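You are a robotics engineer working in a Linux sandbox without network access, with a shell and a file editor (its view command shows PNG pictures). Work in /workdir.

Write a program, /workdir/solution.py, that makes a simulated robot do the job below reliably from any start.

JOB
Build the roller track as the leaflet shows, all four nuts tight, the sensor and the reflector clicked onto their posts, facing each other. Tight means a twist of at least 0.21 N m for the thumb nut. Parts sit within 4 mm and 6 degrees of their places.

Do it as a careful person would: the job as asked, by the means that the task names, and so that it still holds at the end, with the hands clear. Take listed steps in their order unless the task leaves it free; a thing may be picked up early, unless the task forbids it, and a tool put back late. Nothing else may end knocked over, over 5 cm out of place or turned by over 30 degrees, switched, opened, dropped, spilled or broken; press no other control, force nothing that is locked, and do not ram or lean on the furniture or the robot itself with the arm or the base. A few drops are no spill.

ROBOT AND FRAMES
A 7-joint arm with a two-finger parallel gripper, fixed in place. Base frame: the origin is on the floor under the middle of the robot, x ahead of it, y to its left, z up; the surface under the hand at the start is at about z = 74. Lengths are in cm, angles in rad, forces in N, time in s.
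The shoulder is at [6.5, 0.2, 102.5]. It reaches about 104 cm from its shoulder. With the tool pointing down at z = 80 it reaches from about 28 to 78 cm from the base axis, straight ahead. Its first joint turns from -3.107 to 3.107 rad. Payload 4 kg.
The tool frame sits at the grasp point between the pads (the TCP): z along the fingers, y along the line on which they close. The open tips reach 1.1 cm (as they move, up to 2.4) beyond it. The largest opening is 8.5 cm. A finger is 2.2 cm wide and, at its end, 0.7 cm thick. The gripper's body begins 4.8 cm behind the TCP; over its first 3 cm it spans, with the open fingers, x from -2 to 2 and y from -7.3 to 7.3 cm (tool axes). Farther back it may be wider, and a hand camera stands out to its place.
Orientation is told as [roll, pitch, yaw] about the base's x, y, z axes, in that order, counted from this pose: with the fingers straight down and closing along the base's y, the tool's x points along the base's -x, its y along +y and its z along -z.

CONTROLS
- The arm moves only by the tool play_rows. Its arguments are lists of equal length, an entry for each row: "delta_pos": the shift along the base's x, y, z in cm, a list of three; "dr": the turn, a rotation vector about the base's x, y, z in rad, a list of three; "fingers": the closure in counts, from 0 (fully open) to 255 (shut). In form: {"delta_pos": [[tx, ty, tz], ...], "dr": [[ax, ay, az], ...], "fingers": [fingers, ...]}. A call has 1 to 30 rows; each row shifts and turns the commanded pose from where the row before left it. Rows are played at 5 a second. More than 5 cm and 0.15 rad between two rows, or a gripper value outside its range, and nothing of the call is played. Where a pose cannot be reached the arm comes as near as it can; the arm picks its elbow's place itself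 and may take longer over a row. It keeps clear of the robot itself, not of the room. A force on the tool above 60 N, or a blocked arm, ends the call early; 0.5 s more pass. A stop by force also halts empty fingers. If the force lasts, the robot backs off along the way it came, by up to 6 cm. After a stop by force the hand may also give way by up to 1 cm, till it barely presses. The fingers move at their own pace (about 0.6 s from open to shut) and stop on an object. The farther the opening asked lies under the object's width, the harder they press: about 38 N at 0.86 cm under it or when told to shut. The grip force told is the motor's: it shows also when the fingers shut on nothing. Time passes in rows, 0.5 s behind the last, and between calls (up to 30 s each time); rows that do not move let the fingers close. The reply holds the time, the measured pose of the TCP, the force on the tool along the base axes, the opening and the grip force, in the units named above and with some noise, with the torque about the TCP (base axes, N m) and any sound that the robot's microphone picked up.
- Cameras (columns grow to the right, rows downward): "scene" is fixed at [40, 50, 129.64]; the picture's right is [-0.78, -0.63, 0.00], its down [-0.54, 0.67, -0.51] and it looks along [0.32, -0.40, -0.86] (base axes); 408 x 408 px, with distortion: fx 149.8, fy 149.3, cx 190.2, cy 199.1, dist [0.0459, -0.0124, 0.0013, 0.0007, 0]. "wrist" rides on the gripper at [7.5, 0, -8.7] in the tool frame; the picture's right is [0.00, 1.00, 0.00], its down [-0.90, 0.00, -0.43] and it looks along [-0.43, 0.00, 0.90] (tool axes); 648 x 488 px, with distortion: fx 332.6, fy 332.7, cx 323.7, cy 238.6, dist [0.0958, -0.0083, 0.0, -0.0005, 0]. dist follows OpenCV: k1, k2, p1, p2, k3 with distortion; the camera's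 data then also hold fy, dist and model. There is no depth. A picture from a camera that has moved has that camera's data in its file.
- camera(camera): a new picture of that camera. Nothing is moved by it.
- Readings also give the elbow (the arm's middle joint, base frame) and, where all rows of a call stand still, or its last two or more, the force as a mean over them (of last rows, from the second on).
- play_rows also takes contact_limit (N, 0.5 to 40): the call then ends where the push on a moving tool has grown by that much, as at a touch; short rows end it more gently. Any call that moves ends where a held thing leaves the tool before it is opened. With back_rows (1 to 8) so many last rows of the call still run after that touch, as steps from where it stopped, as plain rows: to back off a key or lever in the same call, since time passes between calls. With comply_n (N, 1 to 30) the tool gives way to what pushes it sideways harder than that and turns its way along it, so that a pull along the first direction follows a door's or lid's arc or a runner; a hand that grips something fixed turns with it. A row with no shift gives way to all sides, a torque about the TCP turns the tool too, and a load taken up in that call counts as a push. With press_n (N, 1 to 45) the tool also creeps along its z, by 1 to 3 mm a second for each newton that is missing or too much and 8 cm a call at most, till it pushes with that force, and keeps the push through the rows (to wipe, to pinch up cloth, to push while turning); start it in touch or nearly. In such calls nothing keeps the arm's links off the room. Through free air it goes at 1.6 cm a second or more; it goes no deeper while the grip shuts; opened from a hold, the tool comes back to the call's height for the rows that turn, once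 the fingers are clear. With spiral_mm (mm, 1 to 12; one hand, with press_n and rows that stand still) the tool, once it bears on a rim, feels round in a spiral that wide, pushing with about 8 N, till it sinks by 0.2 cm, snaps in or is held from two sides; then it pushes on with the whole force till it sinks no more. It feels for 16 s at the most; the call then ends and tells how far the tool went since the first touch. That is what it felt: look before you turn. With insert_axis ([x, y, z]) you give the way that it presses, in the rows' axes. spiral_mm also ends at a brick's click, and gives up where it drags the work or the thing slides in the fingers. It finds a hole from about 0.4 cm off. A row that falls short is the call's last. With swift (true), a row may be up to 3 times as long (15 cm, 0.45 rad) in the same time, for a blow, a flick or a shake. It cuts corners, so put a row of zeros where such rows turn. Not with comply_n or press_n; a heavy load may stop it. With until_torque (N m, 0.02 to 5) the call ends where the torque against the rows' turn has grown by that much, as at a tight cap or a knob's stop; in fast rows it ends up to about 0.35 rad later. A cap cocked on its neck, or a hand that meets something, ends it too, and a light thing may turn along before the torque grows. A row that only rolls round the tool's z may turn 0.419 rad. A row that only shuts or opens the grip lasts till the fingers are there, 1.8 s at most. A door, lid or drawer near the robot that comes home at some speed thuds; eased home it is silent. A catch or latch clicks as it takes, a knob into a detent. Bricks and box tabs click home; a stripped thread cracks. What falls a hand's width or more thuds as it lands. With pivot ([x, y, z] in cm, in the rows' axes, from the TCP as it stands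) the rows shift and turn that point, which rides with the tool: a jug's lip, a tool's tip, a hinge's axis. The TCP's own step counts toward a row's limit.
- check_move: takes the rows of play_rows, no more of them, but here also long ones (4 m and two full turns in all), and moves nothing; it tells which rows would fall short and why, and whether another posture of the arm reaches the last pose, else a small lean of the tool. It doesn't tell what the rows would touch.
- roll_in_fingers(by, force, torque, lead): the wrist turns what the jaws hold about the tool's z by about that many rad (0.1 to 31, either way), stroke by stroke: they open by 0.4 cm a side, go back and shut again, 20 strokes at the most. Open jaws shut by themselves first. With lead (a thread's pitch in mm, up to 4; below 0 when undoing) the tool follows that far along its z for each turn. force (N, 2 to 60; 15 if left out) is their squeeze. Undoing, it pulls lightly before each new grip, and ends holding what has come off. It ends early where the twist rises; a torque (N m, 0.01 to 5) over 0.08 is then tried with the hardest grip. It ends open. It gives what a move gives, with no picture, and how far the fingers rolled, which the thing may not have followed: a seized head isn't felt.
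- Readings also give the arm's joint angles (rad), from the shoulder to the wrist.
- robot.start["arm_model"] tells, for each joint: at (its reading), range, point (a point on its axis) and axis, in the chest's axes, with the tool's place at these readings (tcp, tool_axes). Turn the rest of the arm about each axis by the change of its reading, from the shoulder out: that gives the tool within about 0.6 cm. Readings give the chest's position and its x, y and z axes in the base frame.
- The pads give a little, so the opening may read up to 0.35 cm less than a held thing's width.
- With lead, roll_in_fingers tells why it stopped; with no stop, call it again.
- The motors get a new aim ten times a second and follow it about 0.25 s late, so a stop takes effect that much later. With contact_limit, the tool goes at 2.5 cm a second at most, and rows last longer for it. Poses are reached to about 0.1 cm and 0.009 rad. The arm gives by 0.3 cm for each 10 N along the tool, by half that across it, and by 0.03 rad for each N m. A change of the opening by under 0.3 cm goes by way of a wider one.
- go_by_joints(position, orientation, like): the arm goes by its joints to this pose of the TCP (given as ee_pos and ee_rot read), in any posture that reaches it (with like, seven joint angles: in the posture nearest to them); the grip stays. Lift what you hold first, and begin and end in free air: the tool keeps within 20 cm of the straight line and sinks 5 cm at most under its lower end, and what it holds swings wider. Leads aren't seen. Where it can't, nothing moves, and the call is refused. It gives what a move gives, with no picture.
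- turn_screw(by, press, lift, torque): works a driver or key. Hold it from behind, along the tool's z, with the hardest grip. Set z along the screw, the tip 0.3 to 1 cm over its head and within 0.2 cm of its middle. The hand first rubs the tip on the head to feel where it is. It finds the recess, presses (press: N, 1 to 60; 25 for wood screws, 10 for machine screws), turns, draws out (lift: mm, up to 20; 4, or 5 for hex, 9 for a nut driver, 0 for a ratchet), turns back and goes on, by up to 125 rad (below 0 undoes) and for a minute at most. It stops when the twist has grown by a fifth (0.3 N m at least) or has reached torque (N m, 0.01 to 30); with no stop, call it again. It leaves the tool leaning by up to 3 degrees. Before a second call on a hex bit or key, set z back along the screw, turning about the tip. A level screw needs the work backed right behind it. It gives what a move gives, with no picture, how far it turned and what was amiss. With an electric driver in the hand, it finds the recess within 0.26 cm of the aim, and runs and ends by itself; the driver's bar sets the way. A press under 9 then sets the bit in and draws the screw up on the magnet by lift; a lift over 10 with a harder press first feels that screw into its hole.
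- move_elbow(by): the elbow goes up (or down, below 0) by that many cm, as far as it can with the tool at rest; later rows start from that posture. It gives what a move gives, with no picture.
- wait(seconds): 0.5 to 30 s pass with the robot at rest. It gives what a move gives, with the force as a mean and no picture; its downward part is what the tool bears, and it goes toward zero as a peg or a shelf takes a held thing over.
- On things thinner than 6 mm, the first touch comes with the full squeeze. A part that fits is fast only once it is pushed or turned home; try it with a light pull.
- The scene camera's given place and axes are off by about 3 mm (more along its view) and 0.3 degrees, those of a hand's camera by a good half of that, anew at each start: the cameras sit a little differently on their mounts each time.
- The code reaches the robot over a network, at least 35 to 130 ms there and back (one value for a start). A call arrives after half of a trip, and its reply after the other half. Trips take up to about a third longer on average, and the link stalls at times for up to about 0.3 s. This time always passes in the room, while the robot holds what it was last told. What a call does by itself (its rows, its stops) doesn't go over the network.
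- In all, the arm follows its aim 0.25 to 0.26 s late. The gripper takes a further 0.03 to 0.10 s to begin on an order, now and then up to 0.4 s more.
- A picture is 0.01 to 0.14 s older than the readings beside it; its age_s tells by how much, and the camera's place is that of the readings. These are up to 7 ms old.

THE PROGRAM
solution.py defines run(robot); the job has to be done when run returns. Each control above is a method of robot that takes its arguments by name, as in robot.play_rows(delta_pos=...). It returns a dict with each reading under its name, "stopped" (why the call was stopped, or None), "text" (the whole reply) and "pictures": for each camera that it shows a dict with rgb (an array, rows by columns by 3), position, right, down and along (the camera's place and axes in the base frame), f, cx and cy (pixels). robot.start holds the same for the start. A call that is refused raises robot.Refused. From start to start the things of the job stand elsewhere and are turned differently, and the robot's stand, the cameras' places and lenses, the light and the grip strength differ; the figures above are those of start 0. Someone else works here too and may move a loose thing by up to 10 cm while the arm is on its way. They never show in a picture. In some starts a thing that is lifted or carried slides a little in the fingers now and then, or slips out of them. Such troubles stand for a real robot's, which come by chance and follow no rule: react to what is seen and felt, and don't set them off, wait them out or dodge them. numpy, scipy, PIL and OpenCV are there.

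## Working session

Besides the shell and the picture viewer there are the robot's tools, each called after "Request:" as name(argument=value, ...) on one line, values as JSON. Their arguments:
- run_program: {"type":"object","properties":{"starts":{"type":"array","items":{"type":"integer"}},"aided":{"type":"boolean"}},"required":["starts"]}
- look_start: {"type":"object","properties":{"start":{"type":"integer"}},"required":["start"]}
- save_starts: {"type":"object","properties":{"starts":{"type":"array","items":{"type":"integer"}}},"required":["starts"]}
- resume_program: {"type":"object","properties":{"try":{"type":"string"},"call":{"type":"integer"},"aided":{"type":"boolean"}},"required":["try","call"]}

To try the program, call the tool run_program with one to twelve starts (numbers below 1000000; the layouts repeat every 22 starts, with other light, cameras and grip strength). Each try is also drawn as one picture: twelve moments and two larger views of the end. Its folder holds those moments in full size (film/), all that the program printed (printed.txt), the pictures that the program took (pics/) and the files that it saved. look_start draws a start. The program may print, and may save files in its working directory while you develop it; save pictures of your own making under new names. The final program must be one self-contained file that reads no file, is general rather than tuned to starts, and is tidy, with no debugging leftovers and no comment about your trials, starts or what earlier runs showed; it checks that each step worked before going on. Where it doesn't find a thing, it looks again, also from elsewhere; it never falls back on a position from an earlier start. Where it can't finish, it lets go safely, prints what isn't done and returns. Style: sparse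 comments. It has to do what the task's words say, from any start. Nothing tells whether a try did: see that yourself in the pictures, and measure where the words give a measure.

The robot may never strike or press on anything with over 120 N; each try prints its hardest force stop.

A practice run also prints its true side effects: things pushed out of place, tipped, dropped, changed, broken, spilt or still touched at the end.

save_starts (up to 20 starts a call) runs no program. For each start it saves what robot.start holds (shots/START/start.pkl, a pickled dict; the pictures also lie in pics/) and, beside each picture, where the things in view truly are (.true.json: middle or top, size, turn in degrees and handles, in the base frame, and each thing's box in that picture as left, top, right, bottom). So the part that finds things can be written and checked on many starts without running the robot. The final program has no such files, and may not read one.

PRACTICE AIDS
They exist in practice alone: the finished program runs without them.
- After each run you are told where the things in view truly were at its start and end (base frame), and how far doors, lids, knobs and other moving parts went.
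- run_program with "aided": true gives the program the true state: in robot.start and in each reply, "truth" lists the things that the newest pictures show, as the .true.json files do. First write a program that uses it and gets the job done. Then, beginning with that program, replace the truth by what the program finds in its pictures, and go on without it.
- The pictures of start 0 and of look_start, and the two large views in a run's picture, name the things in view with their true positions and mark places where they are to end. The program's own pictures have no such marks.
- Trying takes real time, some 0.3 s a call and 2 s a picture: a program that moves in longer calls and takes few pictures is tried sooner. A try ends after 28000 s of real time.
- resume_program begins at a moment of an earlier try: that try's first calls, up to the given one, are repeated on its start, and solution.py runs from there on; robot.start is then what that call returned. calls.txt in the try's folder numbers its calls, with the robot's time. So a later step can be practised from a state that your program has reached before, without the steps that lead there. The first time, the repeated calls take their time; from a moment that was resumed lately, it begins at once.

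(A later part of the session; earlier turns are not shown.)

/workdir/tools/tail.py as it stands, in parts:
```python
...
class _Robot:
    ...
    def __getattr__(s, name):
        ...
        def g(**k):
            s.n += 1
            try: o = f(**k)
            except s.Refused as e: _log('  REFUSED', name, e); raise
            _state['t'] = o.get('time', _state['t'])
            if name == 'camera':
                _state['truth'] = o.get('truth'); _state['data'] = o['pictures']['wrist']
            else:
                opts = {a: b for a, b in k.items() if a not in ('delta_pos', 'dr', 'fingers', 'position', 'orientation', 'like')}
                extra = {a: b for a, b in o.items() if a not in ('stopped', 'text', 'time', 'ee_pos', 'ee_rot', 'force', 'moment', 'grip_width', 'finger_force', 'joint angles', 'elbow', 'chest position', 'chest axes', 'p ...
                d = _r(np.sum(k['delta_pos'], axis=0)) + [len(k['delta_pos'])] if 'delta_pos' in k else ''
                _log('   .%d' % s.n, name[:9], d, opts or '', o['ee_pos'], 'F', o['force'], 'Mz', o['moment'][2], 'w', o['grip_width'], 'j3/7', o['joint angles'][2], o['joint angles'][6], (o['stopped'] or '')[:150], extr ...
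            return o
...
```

Request:
run_program(starts=[1], aided=true)

```text
start 1: the program ran to its end; ended at 704 s after 354 calls; force stops 0; side effects: none; picture: runs/013_start1/film.png
truly, at the start (base frame, cm): track frame middle [55.5, 17.1, 78.4], turned -91.0 degrees; steel roller middle [34.5, -11.1, 75.2], turned -81.0 degrees; steel roller middle [44.7, -15.2, 76.4], turned -76.0 degrees; steel roller middle [55.4, -12.6, 76.4], turned -76.0 degrees; steel roller middle [60.8, -11.2, 76.4], turned -76.0 degrees; brake roller middle [50.1, -13.9, 76.4], turned -76.0 degrees; steel roller middle [72.3, -9.7, 75.2], turned -166.0 degrees; guide rail middle [53.1, 41.1, 75.1], turned 12.0 degrees; guide rail middle [62.1, 49.8, 75.1], turned -7.0 degrees; end stop middle [37.6, 23.5, 76.7], turned 9.0 degrees; thumb nut middle [44.3, 55.9, 74.9], turned -88.0 degrees; thumb nut middle [75.5, 39.2, 74.9], turned 108.0 degrees; thumb nut middle [73.2, 28.2, 74.9], turned 47.0 degrees; thumb nut middle [61.3, 72.6, 74.9], turned 80.0 degrees; light sensor middle [65.9, 59.2, 76.1], turned -41.0 degrees; reflector middle [43.6, 60.9, 76.1], turned 177.0 degrees
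truly, at the end (base frame, cm): track frame middle [55.5, 17.1, 78.4], turned -91.0 degrees; steel roller middle [55.5, 5.9, 78.8], turned -1.0 degrees; steel roller middle [55.7, 31.0, 78.8], turned -1.0 degrees; steel roller middle [55.7, 26.0, 78.8], turned -1.0 degrees; steel roller middle [55.5, 20.9, 78.8], turned 0.0 degrees; brake roller middle [55.4, 10.9, 78.8], turned -1.0 degrees; steel roller middle [55.5, 15.9, 78.8], turned 179.0 degrees; guide rail middle [53.1, 41.1, 75.1], turned 12.0 degrees; guide rail middle [62.1, 49.8, 75.1], turned -7.0 degrees; end stop middle [37.6, 23.5, 76.7], turned 9.0 degrees; thumb nut middle [44.3, 55.9, 74.9], turned -88.0 degrees; thumb nut middle [75.5, 39.2, 74.9], turned 108.0 degrees; thumb nut middle [73.2, 28.2, 74.9], turned 47.0 degrees; thumb nut middle [61.3, 72.6, 74.9], turned 80.0 degrees; light sensor middle [65.9, 59.2, 76.1], turned -41.0 degrees; reflector middle [43.6, 60.9, 76.1], turned 177.0 degrees
roller 1: something is in the way of the fingers at the steel roller
roller 1: roller 1 does not sit in its place
roller 3: the frame is not where it was
roller 3: the frame is not where it was
roller 5: roller 5 does not sit in its place
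roller 6: roller 6 does not sit in its place
roller 6: the steel roller has been moved
roller 6: the steel roller is not where it was
roller 6: the steel roller has been moved
roller 6: the steel roller is not where it was
roller 6: the steel roller is not where it was
roller 6: the steel roller has been moved
roller 6: the steel roller is not where it was
gave up on roller 6
Not done: roller 6, end stop, rail 1, rail 2, nut 1, nut 2, nut 3, nut 4, reflector, sensor
```

```bash
cd /workdir && head -120 runs/013_start1/log.txt | cut -c1-250
```

```text
    7.1    .1 go_by_joi   [37.0, 41.71, 112.03] F [-0.7, 0.7, 0.4] Mz -0.02 w 8.51 j3/7 -0.012 0.005  
    9.1    .2 play_rows [2.4, 3.24, -0.03, 7]  [39.4, 45.02, 111.92] F [-0.2, 0.6, 0.5] Mz -0.03 w 8.51 j3/7 -0.01 -0.009  {'mean force': [0.07, 0.4, 0.25], "joints allow a turn about the tool's z of": [3.316, -3.665]}
    9.1   pic 0
   14.0    .4 play_rows [-25.63, 10.44, 0.08, 12]  [13.89, 55.29, 111.98] F [0.9, 0.1, -0.7] Mz 0.02 w 8.51 j3/7 -0.232 -0.061  {'mean force': [-0.47, 0.0, -0.2], "joints allow a turn about the tool's z of": [3.142, -3.665]}
   14.0   pic 1
   20.1    .6 play_rows [42.97, -31.86, 0.02, 19]  [56.48, 23.45, 112.15] F [0.5, 0.3, -0.4] Mz -0.03 w 8.51 j3/7 0.157 0.04  {'mean force': [0.26, -0.4, -0.04], "joints allow a turn about the tool's z of": [3.316, -3.665]}
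   20.1   pic 2
   28.5    .8 play_rows [-1.62, -8.3, -14.65, 26]  [55.08, 15.41, 97.29] F [0.0, -0.8, -1.3] Mz -0.01 w 8.51 j3/7 0.656 -1.981  {'mean force': [0.33, -0.08, 0.11], "joints allow a turn about the tool's z of": [1.571, -6.109]}
   29.6    .9 move_elbo  {'by': 20} [55.08, 15.42, 97.31] F [0.3, 0.2, 0.4] Mz 0.0 w 8.51 j3/7 0.555 -2.028  {'out of reach, approached as far as the arm can': 'row 1'}
   29.6   pic 3
   34.1    .11 play_rows [2.34, 0.67, 0.19, 19]  [57.43, 15.91, 97.46] F [-0.4, 0.4, 0.5] Mz 0.01 w 8.51 j3/7 0.183 -0.686  {'mean force': [0.28, -0.16, 0.26], "joints allow a turn about the tool's z of": [2.967, -4.363]}
   34.1   pic 4
   38.6    .13 play_rows [-0.94, 2.89, 0.04, 19]  [56.51, 18.95, 97.49] F [-0.1, 0.0, -0.7] Mz -0.01 w 8.51 j3/7 -0.202 0.679  {'mean force': [0.04, 0.06, 0.14], "joints allow a turn about the tool's z of": [4.363, -2.967]}
   38.6   pic 5
   43.1    .15 play_rows [-2.61, -0.98, 0.01, 19]  [53.85, 17.94, 97.42] F [-0.5, -1.3, -0.6] Mz 0.0 w 8.51 j3/7 -0.578 2.012  {'mean force': [-0.04, 0.01, 0.07], "joints allow a turn about the tool's z of": [6.109, -1.571]}
   44.2    .16 move_elbo  {'by': 20} [53.84, 17.95, 97.42] F [-0.1, 0.2, 0.4] Mz 0.0 w 8.51 j3/7 -0.456 2.072  {'out of reach, approached as far as the arm can': 'row 1'}
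   44.2   pic 6
   44.2   fit find_frame frame pic [2, 3, 4, 5, 6] q 0.61 [55.5, 16.98, 74.07] moved [0.02, -0.14, -0.01] [0.0, 0.0, 0.001] err [-0.0, -0.12, 0.07] yaw -91.0 tilt 0
   44.2 > find_frame frame q0.61 [55.5, 16.98, 74.07] yaw -90 err [-0.0, -0.12, 0.07] yaw -91.0 tilt 0([-0.02, 0.19, 0.1], [0.001, -0.0, -0.001])
   50.4    .18 play_rows [-31.82, 27.3, 12.58, 26]  [22.06, 45.33, 110.26] F [-0.8, 0.3, -0.1] Mz 0.0 w 8.51 j3/7 -0.271 -0.077  {'mean force': [-0.3, 0.36, -0.22], "joints allow a turn about the tool's z of": [3.316, -3.84]}
   50.4   pic 7
   53.7    .20 play_rows [22.71, -17.03, -0.26, 13]  [44.81, 28.24, 109.71] F [-0.1, 0.7, 0.2] Mz -0.01 w 8.51 j3/7 -0.021 -0.003  {'mean force': [0.1, -0.81, 0.22], "joints allow a turn about the tool's z of": [3.316, -3.316]}
   53.7   pic 8
   57.2    .22 play_rows [9.17, -26.78, 0.29, 13]  [54.28, 1.45, 110.14] F [-0.1, 0.5, 0.0] Mz -0.01 w 8.51 j3/7 0.188 0.063  {'mean force': [-0.12, -0.45, 0.08], "joints allow a turn about the tool's z of": [3.84, -3.316]}
   57.2   pic 9
   60.6    .24 play_rows [-7.86, -27.33, -0.14, 13]  [46.26, -25.94, 109.79] F [0.6, -0.6, 0.5] Mz 0.01 w 8.51 j3/7 0.391 0.136  {'mean force': [-0.11, -0.11, -0.11], "joints allow a turn about the tool's z of": [3.84, -3.142]}
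   60.6   pic 10
   63.3    .26 play_rows [14.48, -9.11, 3.21, 10]  [60.67, -34.98, 113.26] F [-0.2, 0.3, 0.1] Mz -0.01 w 8.51 j3/7 0.412 0.143  {'mean force': [0.32, -0.22, 0.0], "joints allow a turn about the tool's z of": [3.491, -3.142]}
   64.2    .27 move_elbo  {'by': 20} [60.66, -34.98, 113.29] F [-0.4, -0.1, 0.2] Mz -0.02 w 8.51 j3/7 0.412 0.145  {'out of reach, approached as far as the arm can': 'row 1'}
   64.2   pic 11
   68.0    .29 play_rows [10.31, 36.96, -0.29, 15]  [70.8, 1.96, 112.82] F [0.2, -0.1, 0.6] Mz 0.02 w 8.51 j3/7 0.215 0.077  {'mean force': [-0.02, 0.52, 0.03], "joints allow a turn about the tool's z of": [3.491, -3.316]}
   68.0   pic 12
   71.7    .31 play_rows [-12.3, 36.36, 0.18, 15]  [58.43, 38.39, 113.26] F [-0.4, 1.0, -0.2] Mz 0.01 w 8.51 j3/7 0.047 0.024  {'mean force': [-0.2, 0.29, -0.16], "joints allow a turn about the tool's z of": [3.316, -3.316]}
   71.7   pic 13
   75.4    .33 play_rows [-30.73, 22.88, -0.26, 15]  [27.59, 61.03, 113.06] F [-1.0, -0.2, 0.4] Mz -0.03 w 8.51 j3/7 -0.103 -0.037  {'mean force': [-0.76, -0.04, 0.09], "joints allow a turn about the tool's z of": [3.316, -3.316]}
   75.4   pic 14
   75.4 > survey 
          leaflet stand q1.00 [91.1, 17.08, 74.83] yaw -95 
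          guide rail q0.74 [53.07, 40.97, 75.12] yaw 11 err [-0.03, -0.13, 0.02] yaw 12.0 tilt 0
          guide rail q0.65 [62.0, 49.69, 75.13] yaw 173 err [-0.1, -0.11, 0.03] yaw -7.0 tilt 0
          end stop q0.72 [37.55, 23.36, 76.75] yaw 99 err [-0.05, -0.14, 0.05] yaw 9.0 tilt 0
          steel roller q0.61 [55.38, -12.58, 76.37] yaw 104 err [-0.02, 0.02, -0.03] yaw -76.0 tilt 0
          steel roller q0.52 [60.74, -11.24, 76.35] yaw 104 err [-0.06, -0.04, -0.05] yaw -76.0 tilt 0
          steel roller q0.51 [44.68, -15.25, 76.26] yaw 105 err [-0.02, -0.05, -0.14] yaw -76.0 tilt 0
          steel roller q0.51 [72.25, -9.58, 75.07] yaw 15 err [-0.05, 0.12, -0.13] yaw -166.0 tilt 0
          steel roller q0.45 [34.46, -11.31, 75.29] yaw 100 err [-0.04, -0.21, 0.09] yaw -81.0 tilt 0
          brake roller q0.71 [50.04, -13.99, 76.36] yaw 104 err [-0.06, -0.09, -0.04] yaw -76.0 tilt 0
          light sensor q0.43 [65.63, 58.88, 76.1] yaw -37 err [-0.06, -0.07, 0.0] yaw -41.0 tilt 0
          reflector q0.87 [43.57, 60.76, 76.1] yaw -7 err [-0.03, -0.14, -0.0] yaw 177.0 tilt 0
          thumb nut q0.66 [44.25, 55.79, 74.87] yaw 0 err [-0.05, -0.11, -0.03] yaw -88.0 tilt 0
          thumb nut q0.66 [61.29, 72.56, 74.87] yaw 0 err [-0.01, -0.04, -0.03] yaw 80.0 tilt 0
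          thumb nut q0.66 [73.18, 28.07, 74.87] yaw 0 err [-0.02, -0.13, -0.03] yaw 47.0 tilt 0
          thumb nut q0.64 [75.46, 39.09, 74.87] yaw 0 err [-0.04, -0.11, -0.03] yaw 108.0 tilt 0
  104.5    .35 play_rows [6.84, -72.26, -20.78, 30]  [34.71, -10.93, 92.09] F [0.4, 0.2, -0.3] Mz 0.0 w 8.51 j3/7 0.679 -0.852  {"joints allow a turn about the tool's z of": [3.491, -4.189]}
  105.4    .36 play_rows [0.0, -0.0, 0.0, 2]  [34.72, -10.93, 92.1] F [0.3, 0.2, 0.2] Mz -0.01 w 8.51 j3/7 0.677 -0.852  {'mean force': [0.08, 0.11, 0.23], "joints allow a turn about the tool's z of": [3.491, -4.189]}
  106.3    .37 move_elbo  {'by': 20} [34.72, -10.93, 92.1] F [-0.4, -0.5, -0.3] Mz 0.01 w 8.51 j3/7 0.677 -0.852  {'out of reach, approached as far as the arm can': 'row 1'}
  106.3   pic 15
  106.3 > inspect steel roller q0.53 [34.45, -11.15, 75.16] yaw 99 err [-0.05, -0.05, -0.04] yaw -81.0 tilt 0
  109.5    .39 play_rows [-0.27, -0.21, -12.44, 8]  [34.49, -11.44, 79.55] F [0.2, 0.4, 0.7] Mz -0.02 w 4.03 j3/7 0.443 -0.499  {'mean force': [0.21, -0.04, -0.94], "joints allow a turn about the tool's z of": [3.316, -5.411]}
  110.9    .40 move_elbo  {'by': 20} [34.52, -11.45, 79.56] F [-0.4, 0.3, 0.7] Mz -0.01 w 4.03 j3/7 0.223 -0.763  {'out of reach, approached as far as the arm can': 'row 1'}
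  110.9   pic 16
  110.9   fit pick steel roller pic [16] q 0.42 [34.47, -11.09, 75.23] moved [0.06, -0.03, 0.07] [0.0, 0.001, -0.001] err [-0.03, 0.01, 0.03] yaw -81.0 tilt 0
  111.8    .42 play_rows [-0.05, 0.38, 0.17, 1]  [34.39, -10.93, 79.78] F [0.4, -0.1, 0.6] Mz 0.0 w 4.03 j3/7 0.23 -0.777  {"joints allow a turn about the tool's z of": [3.316, -5.411]}
  112.6    .43 play_rows [0.08, -0.14, -0.05, 1]  [34.47, -11.15, 79.72] F [0.3, 0.2, 0.1] Mz 0.01 w 4.03 j3/7 0.237 -0.778  {"joints allow a turn about the tool's z of": [3.316, -5.411]}
  114.3    .44 play_rows [-0.0, 0.08, -2.8, 10] {'contact_limit': 4.0} [34.47, -11.03, 78.67] F [-0.6, 0.5, -0.1] Mz 0.0 w 4.03 j3/7 0.208 -0.761 stopped in row 6: the force on the tool changed by as much as was asked; the commanded pose now lies on 
  114.3 !! pick something is in the way of the fingers at the steel roller
  115.8    .45 play_rows [0.0, 0.0, 4.0, 5]  [34.41, -10.96, 82.55] F [-0.7, -0.5, 0.4] Mz 0.01 w 4.03 j3/7 0.286 -0.817  {"joints allow a turn about the tool's z of": [3.316, -5.411]}
  120.2    .46 play_rows [10.21, -4.06, 10.7, 11]  [44.57, -15.05, 93.38] F [0.5, -0.3, 0.3] Mz 0.0 w 8.48 j3/7 0.325 -0.815  {'mean force': [0.13, -0.16, 0.21], "joints allow a turn about the tool's z of": [3.316, -5.236]}
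  120.2   pic 17
  122.6    .48 play_rows [0.02, 0.17, 10.32, 8]  [44.61, -15.02, 103.95] F [-0.4, -0.6, -0.1] Mz -0.03 w 8.48 j3/7 0.346 -0.869  {'mean force': [-0.37, 0.11, 0.36], "joints allow a turn about the tool's z of": [3.142, -4.189]}
  122.6   pic 18
  122.6 > inspect steel roller q0.49 [44.69, -15.22, 76.21] yaw 104 err [-0.01, -0.02, -0.19] yaw -76.0 tilt 0
  128.0    .50 play_rows [0.08, -0.22, -23.23, 11]  [44.69, -15.46, 80.41] F [0.4, 0.4, 0.4] Mz 0.01 w 4.05 j3/7 0.244 -0.674  {'mean force': [0.71, -0.1, -0.84], "joints allow a turn about the tool's z of": [3.142, -5.061]}
  128.0   pic 19
  128.0   fit pick steel roller pic [19] q 0.37 [44.71, -15.29, 76.34] moved [-0.07, -0.0, 0.13] [-0.0, 0.002, -0.001] err [0.01, -0.09, -0.06] yaw -76.0 tilt 0
  128.9    .52 play_rows [0.02, 0.15, 0.44, 1]  [44.7, -15.17, 80.88] F [0.1, -0.3, -0.9] Mz 0.0 w 4.05 j3/7 0.258 -0.698  {"joints allow a turn about the tool's z of": [3.142, -5.061]}
  129.7    .53 play_rows [0.01, -0.14, -0.03, 1]  [44.76, -15.21, 80.78] F [-1.4, -0.3, -0.4] Mz 0.02 w 4.05 j3/7 0.262 -0.705  {"joints allow a turn about the tool's z of": [3.142, -5.061]}
  132.2    .54 play_rows [-0.05, -0.1, -3.0, 10] {'contact_limit': 4.0} [44.72, -15.19, 77.78] F [0.6, 0.0, -0.5] Mz 0.03 w 4.05 j3/7 0.23 -0.674  {"joints allow a turn about the tool's z of": [3.142, -5.061]}
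  133.0    .55 play_rows [-0.01, -0.12, 0.0, 1]  [44.74, -15.31, 77.77] F [-0.1, -0.5, -0.1] Mz 0.02 w 4.05 j3/7 0.23 -0.672  {"joints allow a turn about the tool's z of": [3.142, -5.061]}
  134.1    .56 play_rows [0.0, 0.0, 0.0, 1]  [44.74, -15.31, 77.75] F [-0.1, -0.2, -0.3] Mz -0.01 w 2.47 j3/7 0.23 -0.672  {'mean force': [0.09, 0.03, 0.09], "joints allow a turn about the tool's z of": [3.142, -5.061]}
  135.3    .57 play_rows [0.0, 0.0, 3.0, 3]  [44.59, -15.32, 80.89] F [-0.1, -0.3, -1.3] Mz -0.03 w 2.47 j3/7 0.264 -0.698  {"joints allow a turn about the tool's z of": [3.142, -5.061]}
  135.3 > pick cost 0.3 opening 4.0 hold [-0.01, 0.0, 1.41] [41.58, 77.66, 0.01, 0.01, -0.95]
  140.1    .58 play_rows [11.03, 46.2, 2.99, 20]  [55.84, 31.08, 83.83] F [-0.2, -0.6, -1.7] Mz 0.0 w 2.47 j3/7 -0.033 -0.586  {"joints allow a turn about the tool's z of": [2.967, -4.189]}
  140.1   pic 20
  140.1   fit gauge steel roller pic [20] q 0.79 [55.76, 31.01, 82.63] moved [0.04, -0.05, 0.19] [-0.0, 0.029, 0.001] err [-0.04, -0.09, 0.13] yaw -1.0 tilt 1
  140.1   fit align frame pic [20] q 0.54 [55.58, 16.98, 74.07] moved [0.0, 0.08, 0.0] [0.0, 0.0, 0.001] err [0.08, -0.12, 0.07] yaw -91.0 tilt 0
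  141.0    .60 play_rows [-0.08, -0.25, -1.59, 1]  [55.73, 30.69, 82.34] F [0.7, -0.4, -1.5] Mz 0.03 w 2.47 j3/7 -0.045 -0.56  {"joints allow a turn about the tool's z of": [2.967, -4.189]}
  141.9    .61 play_rows [0.03, 0.14, -0.1, 1]  [55.81, 30.83, 82.19] F [0.0, -1.0, -1.0] Mz -0.02 w 2.47 j3/7 -0.037 -0.574  {"joints allow a turn about the tool's z of": [2.967, -4.189]}
  144.6    .62 play_rows [-0.05, 0.0, -2.35, 12] {'contact_limit': 4.0} [55.63, 30.9, 80.5] F [0.0, 2.1, -1.9] Mz -0.03 w 2.47 j3/7 -0.047 -0.562 stopped in row 11: the force on the tool changed by as much as was asked; the commanded pose now lies on
  154.8    .63 play_rows [0.0, 0.0, 0.0, 1] {'press_n': 9, 'spiral_mm': 3, 'insert_axis': [0, 0, -1]} [55.55, 30.91, 80.11] F [0.5, 1.4, -1.7] Mz -0.09 w 2.46 j3/7 -0.035 -0.567 stopped in row 1: it sank and bears again, or is held from two sides; th
  154.8 > lay_in True gap 0.07
  155.8    .64 play_rows [0.0, 0.0, 0.0, 1]  [55.56, 30.94, 80.13] F [0.4, 0.0, -0.2] Mz 0.04 w 3.26 j3/7 -0.037 -0.564  {'mean force': [0.25, 0.19, -0.37], "joints allow a turn about the tool's z of": [3.142, -4.189]}
  157.3    .65 play_rows [0.0, 0.0, 4.0, 5]  [55.49, 30.87, 84.1] F [-0.7, 0.2, 0.1] Mz 0.01 w 3.26 j3/7 -0.038 -0.562  {"joints allow a turn about the tool's z of": [2.967, -4.189]}
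  159.8    .66 play_rows [0.08, -0.02, 8.0, 7]  [55.46, 30.88, 92.16] F [-0.1, 0.8, 0.4] Mz 0.03 w 8.51 j3/7 -0.038 -0.56  {'mean force': [-0.11, 0.08, 0.68], "joints allow a turn about the tool's z of": [2.967, -4.189]}
  159.8   pic 21
  159.8   fit in_place steel roller pic [21] q 0.63 [55.33, 30.93, 78.77] moved [-0.35, 0.05, -0.05] [0.0, -0.015, 0.001] err [-0.17, -0.07, -0.03] yaw 0.0 tilt 0
  159.8 !! mount roller 1 does not sit in its place
  161.5    .68 play_rows [0.0, 0.0, 4.0, 5]  [55.71, 30.82, 96.13] F [-0.7, -0.6, 0.1] Mz -0.01 w 8.51 j3/7 -0.037 -0.557  {"joints allow a turn about the tool's z of": [2.793, -4.014]}
  165.1    .69 play_rows [-0.64, 0.12, -0.36, 6]  [55.03, 30.92, 95.82] F [-0.1, -0.2, 0.6] Mz 0.03 w 8.51 j3/7 -0.031 -0.579  {'mean force': [-0.15, -0.11, -0.01], "joints allow a turn about the tool's z of": [2.793, -4.189]}
  165.1   pic 22
  165.1 > inspect steel roller q0.61 [55.39, 30.91, 78.84] yaw -0 err [-0.11, -0.09, 0.04] yaw 0.0 tilt 0
  168.4    .71 play_rows [0.32, -0.01, -12.46, 8]  [55.18, 30.98, 83.52] F [0.1, -1.2, -0.1] Mz -0.01 w 4.05 j3/7 -0.019 -0.6  {'mean force': [0.18, 0.08, -0.55], "joints allow a turn about the tool's z of": [3.142, -4.189]}
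  168.4   pic 23
  168.4   fit pick steel roller pic [23] q 0.60 [55.39, 30.95, 78.86] moved [-0.0, 0.03, 0.02] [-0.0, 0.015, 0.0] err [-0.11, -0.05, 0.06] yaw 0.0 tilt 0
  169.3    .73 play_rows [0.19, -0.03, -0.14, 1]  [55.28, 30.96, 83.33] F [-0.3, 0.1, 0.4] Mz 0.0 w 4.05 j3/7 -0.024 -0.592  {"joints allow a turn about the tool's z of": [3.142, -4.189]}
  172.1    .74 play_rows [0.09, -0.01, -3.02, 11] {'contact_limit': 4.0} [55.6, 31.0, 80.2] F [0.2, -0.2, -0.5] Mz 0.01 w 4.05 j3/7 -0.028 -0.579  {"joints allow a turn about the tool's z of": [3.142, -4.189]}
  172.9    .75 play_rows [-0.23, -0.05, 0.11, 1]  [55.3, 30.88, 80.38] F [0.4, 0.6, -1.1] Mz 0.02 w 4.05 j3/7 -0.028 -0.585  {"joints allow a turn about the tool's z of": [3.142, -4.189]}
  173.6    .76 play_rows [0.07, 0.07, -0.07, 1]  [55.44, 31.0, 80.22] F [-0.1, -0.6, 0.5] Mz -0.03 w 4.05 j3/7 -0.021 -0.588  {"joints allow a turn about the tool's z of": [3.142, -4.189]}
  174.6    .77 play_rows [0.0, 0.0, 0.0, 1]  [55.43, 31.0, 80.24] F [-0.2, 0.0, 0.7] Mz -0.04 w 2.48 j3/7 -0.021 -0.588  {'mean force': [0.42, 0.0, 0.38], "joints allow a turn about the tool's z of": [3.142, -4.189]}
  175.7    .78 play_rows [0.0, 0.0, 3.0, 3]  [55.42, 31.03, 83.21] F [-0.6, 0.0, -0.9] Mz -0.03 w 2.48 j3/7 -0.023 -0.586  {"joints allow a turn about the tool's z of": [3.142, -4.189]}
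  175.7 > pick cost 0.0 opening 4.0 hold [-0.06, -0.0, 1.38] [58.23, 80.29, -0.01, -0.02, -0.56]
  177.6    .79 play_rows [0.32, -0.15, 0.64, 6]  [55.84, 30.74, 83.95] F [-0.3, -0.6, -0.1] Mz -0.01 w 2.48 j3/7 -0.026 -0.576  {"joints allow a turn about the tool's z of": [2.967, -4.189]}
  177.6   pic 24
  177.6   fit gauge steel roller pic [24] q 0.71 [55.78, 30.7, 82.55] moved [0.05, 0.06, -0.04] [-0.0, 0.009, -0.001] err [-0.12, 0.0, 0.05] yaw -1.0 tilt 1
  177.6   fit align frame pic [24] q 0.53 [55.55, 17.02, 74.07] moved [-0.04, -0.04, 0.0] [0.0, 0.0, -0.001] err [0.05, -0.08, 0.07] yaw -91.0 tilt 0
  178.5    .81 play_rows [-0.19, 0.12, -1.51, 1]  [55.58, 30.82, 82.32] F [-0.2, 0.0, -1.5] Mz 0.01 w 2.48 j3/7 -0.023 -0.578  {"joints allow a turn about the tool's z of": [3.142, -4.189]}
  179.3    .82 play_rows [0.07, 0.04, 0.12, 1]  [55.61, 30.85, 82.44] F [-0.2, 0.0, -0.8] Mz -0.01 w 2.48 j3/7 -0.024 -0.581  {"joints allow a turn about the tool's z of": [3.142, -4.189]}
  182.6    .83 play_rows [0.04, 0.01, -2.4, 12] {'contact_limit': 4.0} [55.64, 31.01, 80.25] F [0.0, -0.9, -0.3] Mz 0.03 w 2.46 j3/7 -0.019 -0.588 stopped in row 12: the force on the tool changed by as much as was asked; the commanded pose now lies o
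  182.6 > lay_in True gap 0.01
  183.6    .84 play_rows [0.0, 0.0, 0.0, 1]  [55.63, 31.14, 80.23] F [-0.8, 0.0, -0.6] Mz -0.01 w 3.26 j3/7 -0.019 -0.588  {'mean force': [0.09, -0.32, 0.04], "joints allow a turn about the tool's z of": [3.142, -4.189]}
```

```bash
cd /workdir && sed -i "s/'pictures', 'truth') and not a.startswith('stopped in')/'pictures', 'truth', 'mean force') and not a.startswith(('stopped in', 'joints allow'))/" tools/tail.py && grep -v "^ *[0-9.]*    \.\|  pic [0-9]*$" runs/013_start1/log.txt | sed -n 38,140p | cut -c1-170
```

```text
  187.6 > mount ======== roller 1
  193.1 > inspect steel roller q0.73 [55.37, -12.55, 76.29] yaw 104 err [-0.03, 0.05, -0.11] yaw -76.0 tilt 0
  196.4   fit pick steel roller pic [27] q 0.52 [55.38, -12.5, 76.38] moved [0.04, -0.02, 0.09] [0.0, 0.001, -0.001] err [-0.02, 0.1, -0.02] yaw -76.0 tilt 0
  202.2 > pick cost 0.4 opening 4.0 hold [0.08, 0.0, 1.54] [50.94, 77.73, 0.0, 0.0, -1.08]
  206.4   fit gauge steel roller pic [28] q 0.70 [55.91, 26.2, 82.41] moved [-0.04, -0.06, 0.05] [-0.0, 0.001, -0.0] err [-0.09, 0.0, 0.01] yaw -1.0 tilt 1
  206.4   fit align frame pic [28] q 0.47 [55.57, 17.0, 74.08] moved [0.02, 0.03, 0.01] [0.0, 0.0, 0.001] err [0.07, -0.1, 0.08] yaw -91.0 tilt 0
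  225.3 > lay_in True gap -0.06
  230.3   fit in_place steel roller pic [29] q 0.54 [55.64, 25.94, 78.76] moved [0.0, 0.04, -0.08] [0.0, 0.005, -0.003] err [-0.06, -0.06, -0.04] yaw -1.0 tilt 0
  230.3 > mount ======== roller 2
  235.0 > inspect steel roller q0.62 [60.69, -11.23, 76.34] yaw 104 err [-0.01, -0.03, -0.06] yaw -76.0 tilt 0
  238.3   fit pick steel roller pic [31] q 0.41 [60.72, -11.19, 76.41] moved [0.03, -0.03, 0.07] [-0.0, -0.003, 0.0] err [0.02, 0.01, 0.01] yaw -76.0 tilt 0
  244.1 > pick cost 0.8 opening 4.0 hold [0.98, 0.0, 1.33] [55.4, 77.78, -0.01, -0.0, -1.14]
  249.5   fit gauge steel roller pic [32] q 0.73 [55.48, 20.86, 82.43] moved [-0.0, -0.06, -0.01] [-0.0, -0.015, 0.001] err [-0.12, -0.04, 0.03] yaw -1.0 tilt 1
  249.5   fit align frame pic [32] q 0.28 [55.49, 17.02, 74.1] moved [-0.01, -0.08, 0.01] [0.0, 0.0, -0.001] err [-0.01, -0.08, 0.1] yaw -91.0 tilt 0
  249.5 !! mount the frame is not where it was
  256.8   fit gauge steel roller pic [33] q 0.57 [60.61, -11.16, 78.58] moved [0.06, -0.01, -0.02] [0.0, 0.006, 0.001] err [0.01, 0.04, -0.02] yaw -76.0 tilt 1
  262.9 > put_down [60.72, -11.19, 76.41]
  266.2 > inspect steel roller q0.59 [60.78, -11.25, 76.35] yaw 104 err [-0.02, 0.05, -0.05] yaw -76.0 tilt 0
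  269.4   fit pick steel roller pic [35] q 0.41 [60.8, -11.24, 76.39] moved [0.01, -0.02, 0.04] [0.0, -0.001, 0.0] err [-0.0, 0.06, -0.01] yaw -76.0 tilt 0
  276.0 > pick cost 0.8 opening 4.0 hold [0.97, 0.0, 1.46] [55.5, 77.79, -0.0, -0.0, -1.14]
  281.4   fit gauge steel roller pic [36] q 0.76 [55.71, 21.07, 82.41] moved [-0.01, -0.06, 0.01] [-0.0, -0.007, 0.004] err [-0.09, -0.03, 0.01] yaw 0.0 tilt 1
  281.4   fit align frame pic [36] q 0.28 [55.48, 17.01, 74.11] moved [-0.0, -0.09, 0.02] [0.0, 0.0, 0.0] err [-0.02, -0.09, 0.11] yaw -91.0 tilt 0
  281.4 !! mount the frame is not where it was
  288.6   fit gauge steel roller pic [37] q 0.60 [60.68, -11.32, 78.95] moved [0.07, -0.01, -0.01] [0.0, 0.005, -0.0] err [-0.02, 0.08, -0.05] yaw -76.0 tilt 1
  294.1 > put_down [60.8, -11.24, 76.39]
  297.6 > inspect steel roller q0.59 [60.68, -11.15, 76.32] yaw 104 err [-0.02, 0.05, -0.08] yaw -76.0 tilt 0
  300.8   fit pick steel roller pic [39] q 0.40 [60.69, -11.11, 76.37] moved [0.04, -0.02, 0.05] [-0.0, -0.003, 0.002] err [-0.01, 0.09, -0.03] yaw -76.0 tilt 0
  307.4 > pick cost 0.8 opening 4.0 hold [0.94, 0.0, 1.38] [55.37, 77.76, -0.01, -0.0, -1.14]
  312.8   fit gauge steel roller pic [40] q 0.73 [55.59, 20.82, 82.4] moved [-0.04, -0.06, 0.02] [0.0, -0.005, 0.0] err [-0.11, -0.08, -0.0] yaw 0.0 tilt 0
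  312.8   fit align frame pic [40] q 0.30 [55.5, 17.03, 74.1] moved [-0.03, -0.07, 0.02] [0.0, 0.0, -0.001] err [0.0, -0.07, 0.1] yaw -91.0 tilt 0
  318.3 > lay_in True gap -0.07
  323.3   fit in_place steel roller pic [41] q 0.52 [55.34, 20.89, 78.61] moved [-0.18, -0.05, -0.24] [0.0, -0.003, -0.001] err [-0.16, -0.01, -0.19] yaw 0.0 tilt 0
  323.3 > mount ======== roller 3
  330.1 > inspect steel roller q0.45 [72.18, -9.9, 74.79] yaw 13 err [-0.12, -0.2, -0.41] yaw -166.0 tilt 0
  334.8   fit pick steel roller pic [44] q 0.30 [72.23, -9.9, 74.91] moved [0.05, -0.01, 0.12] [-0.0, 0.004, -0.004] err [-0.07, -0.2, -0.29] yaw -166.0 tilt 0
  341.4 > pick cost 2.7 opening 4.0 hold [0.06, -0.0, 1.64] [66.93, 76.49, -0.0, 0.01, 0.38]
  344.9   fit gauge steel roller pic [45] q 0.71 [55.45, 16.1, 82.92] moved [0.04, 0.06, 0.3] [0.0, -0.035, 0.003] err [-0.05, -0.0, 0.02] yaw 179.0 tilt 2
  344.9   fit align frame pic [45] q 0.46 [55.47, 17.05, 74.11] moved [-0.02, -0.03, 0.01] [0.0, 0.0, -0.001] err [-0.03, -0.05, 0.11] yaw -91.0 tilt 0
  356.4 > lay_in True gap -0.10
  361.4   fit in_place steel roller pic [46] q 0.49 [55.37, 15.88, 78.64] moved [-0.09, -0.07, -0.22] [0.0, -0.009, -0.001] err [-0.13, -0.02, -0.16] yaw 179.0 tilt 0
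  361.4 > mount ======== roller 4
  367.3 > inspect brake roller q0.89 [50.01, -13.9, 76.18] yaw 104 err [-0.09, 0.0, -0.22] yaw -76.0 tilt 0
  370.7   fit pick brake roller pic [48] q 0.75 [50.0, -13.9, 76.26] moved [0.0, 0.01, 0.08] [-0.0, -0.001, -0.001] err [-0.1, -0.0, -0.14] yaw -76.0 tilt 0
  378.1 > pick cost 0.0 opening 4.0 hold [-0.05, 0.0, 1.34] [46.16, 77.63, 0.01, 0.01, -1.02]
  383.2   fit gauge brake roller pic [49] q 0.73 [55.58, 10.83, 82.63] moved [0.01, -0.05, 0.15] [0.0, 0.022, 0.002] err [-0.02, -0.07, 0.03] yaw 0.0 tilt 1
  383.2   fit align frame pic [49] q 0.55 [55.48, 17.03, 74.12] moved [0.02, 0.01, 0.01] [0.0, 0.0, 0.001] err [-0.02, -0.07, 0.12] yaw -91.0 tilt 0
  392.6 > lay_in True gap -0.10
  397.5   fit in_place brake roller pic [50] q 0.51 [55.21, 10.86, 78.64] moved [-0.22, -0.08, -0.23] [0.0, -0.012, -0.003] err [-0.19, -0.04, -0.16] yaw -1.0 tilt 0
  397.5 !! mount roller 5 does not sit in its place
  401.5 > inspect brake roller q0.64 [55.34, 10.89, 78.41] yaw -0 err [-0.06, -0.01, -0.39] yaw -1.0 tilt 0
  404.6   fit pick brake roller pic [52] q 0.60 [55.37, 10.86, 78.63] moved [0.02, -0.03, 0.21] [0.0, -0.007, 0.002] err [-0.03, -0.04, -0.17] yaw -1.0 tilt 0
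  412.1 > pick cost 1.1 opening 4.0 hold [-0.01, -0.0, 1.49] [50.51, 79.83, 0.2, -0.01, -0.22]
  414.4   fit gauge brake roller pic [53] q 0.73 [55.62, 10.9, 82.63] moved [0.02, 0.05, 0.15] [0.0, -0.025, 0.003] err [-0.08, -0.1, 0.03] yaw 0.0 tilt 12
  414.4   fit align frame pic [53] q 0.54 [55.51, 17.04, 74.12] moved [-0.0, 0.02, 0.01] [0.0, 0.0, -0.0] err [0.01, -0.06, 0.12] yaw -91.0 tilt 0
  419.6 > lay_in True gap -0.10
  424.8   fit in_place brake roller pic [54] q 0.51 [55.56, 10.85, 78.87] moved [0.11, -0.09, -0.0] [0.001, 0.027, -0.004] err [0.16, -0.05, 0.07] yaw -1.0 tilt 15
  424.8 > mount ======== roller 5
  431.3 > inspect steel roller q0.51 [34.46, -11.12, 75.16] yaw 99 err [-0.04, -0.02, -0.04] yaw -81.0 tilt 0
  434.4   fit pick steel roller pic [56] q 0.38 [34.46, -11.04, 75.22] moved [0.07, -0.01, 0.06] [-0.0, -0.001, 0.001] err [-0.04, 0.06, 0.02] yaw -81.0 tilt 0
  440.4 > pick cost 3.4 opening 4.0 hold [-3.51, 0.0, 1.56] [32.45, 76.65, -0.01, -0.01, -0.95]
  445.4   fit gauge steel roller pic [57] q 0.62 [55.58, 6.22, 82.67] moved [-0.03, -0.06, 0.09] [-0.0, -0.003, -0.003] err [-0.12, -0.08, 0.17] yaw -1.0 tilt 1
  445.4   fit align frame pic [57] q 0.37 [55.43, 17.02, 74.12] moved [0.01, -0.08, -0.01] [0.0, 0.0, 0.0] err [-0.07, -0.08, 0.12] yaw -91.0 tilt 0
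  453.4 > lay_in True gap 0.02
  458.4   fit in_place steel roller pic [58] q 0.43 [55.4, 6.28, 79.48] moved [0.06, 0.36, 0.61] [0.001, -0.004, 0.003] err [-0.1, 0.38, 0.68] yaw -1.0 tilt 0
  458.4 !! mount roller 6 does not sit in its place
  465.0 !! inspect the steel roller has been moved
  474.6 !! inspect the steel roller is not where it was
  508.9 > survey 
          leaflet stand q1.00 [91.1, 17.08, 74.83] yaw -95 
          guide rail q0.73 [53.06, 41.0, 75.11] yaw 11 err [-0.04, -0.1, 0.01] yaw 12.0 tilt 0
          guide rail q0.67 [61.98, 49.72, 75.12] yaw 173 err [-0.12, -0.08, 0.02] yaw -7.0 tilt 0
          end stop q0.75 [37.54, 23.37, 76.77] yaw 99 err [-0.06, -0.13, 0.07] yaw 9.0 tilt 0
          steel roller q0.40 [84.38, -50.8, 75.71] yaw 0 err [28.88, -56.7, -3.09] yaw -1.0 tilt 0
          light sensor q0.42 [65.64, 58.89, 76.11] yaw -39 err [-0.04, -0.06, 0.01] yaw -41.0 tilt 0
          reflector q0.86 [43.57, 60.77, 76.1] yaw -7 err [-0.03, -0.13, -0.0] yaw 177.0 tilt 0
          thumb nut q0.68 [61.28, 72.59, 74.87] yaw 0 err [-0.02, -0.01, -0.03] yaw 80.0 tilt 0
  534.9 !! inspect the steel roller has been moved
  547.5 !! inspect the steel roller is not where it was
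  582.8 > survey 
          leaflet stand q1.00 [91.1, 17.08, 74.83] yaw -95 
          guide rail q0.93 [61.99, 49.65, 75.15] yaw 173 err [-0.11, -0.15, 0.05] yaw -7.0 tilt 0
          guide rail q0.79 [53.08, 41.0, 75.16] yaw 11 err [-0.02, -0.1, 0.06] yaw 12.0 tilt 0
          end stop q0.73 [37.55, 23.29, 76.76] yaw 99 err [-0.05, -0.21, 0.06] yaw 9.0 tilt 0
          steel roller q0.39 [83.53, -51.31, 74.45] yaw -0 err [28.03, -57.21, -4.35] yaw -1.0 tilt 0
          light sensor q0.46 [65.64, 58.86, 76.1] yaw -41 err [-0.04, -0.09, 0.0] yaw -41.0 tilt 0
          reflector q0.97 [43.51, 60.79, 76.1] yaw -2 err [-0.09, -0.11, -0.0] yaw 177.0 tilt 0
          thumb nut q0.77 [61.29, 72.56, 74.87] yaw 0 err [-0.01, -0.04, -0.03] yaw 80.0 tilt 0
          thumb nut q0.71 [44.23, 55.79, 74.87] yaw 0 err [-0.07, -0.11, -0.03] yaw -88.0 tilt 0
          thumb nut q0.68 [75.47, 39.12, 74.88] yaw 0 err [-0.03, -0.08, -0.02] yaw 108.0 tilt 0
          thumb nut q0.63 [73.19, 28.13, 74.87] yaw 0 err [-0.01, -0.07, -0.03] yaw 47.0 tilt 0
  615.6 !! inspect the steel roller is not where it was
  651.3 > survey 
          leaflet stand q1.00 [91.1, 17.08, 74.83] yaw -95 
          guide rail q0.74 [53.06, 41.0, 75.12] yaw 11 err [-0.04, -0.1, 0.02] yaw 12.0 tilt 0
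          guide rail q0.67 [61.98, 49.72, 75.11] yaw 173 err [-0.12, -0.08, 0.01] yaw -7.0 tilt 0
          end stop q0.75 [37.54, 23.38, 76.76] yaw 99 err [-0.06, -0.12, 0.06] yaw 9.0 tilt 0
          steel roller q0.42 [84.86, -50.79, 75.75] yaw 0 err [29.36, -56.69, -3.05] yaw -1.0 tilt 0
          light sensor q0.42 [65.64, 58.88, 76.11] yaw -40 err [-0.04, -0.07, 0.01] yaw -41.0 tilt 0
          reflector q0.85 [43.55, 60.75, 76.1] yaw -8 err [-0.05, -0.15, 0.0] yaw 177.0 tilt 0
          thumb nut q0.68 [61.26, 72.56, 74.87] yaw 0 err [-0.04, -0.04, -0.03] yaw 80.0 tilt 0
  686.5 !! inspect the steel roller has been moved
  699.9 !! inspect the steel roller is not where it was
```

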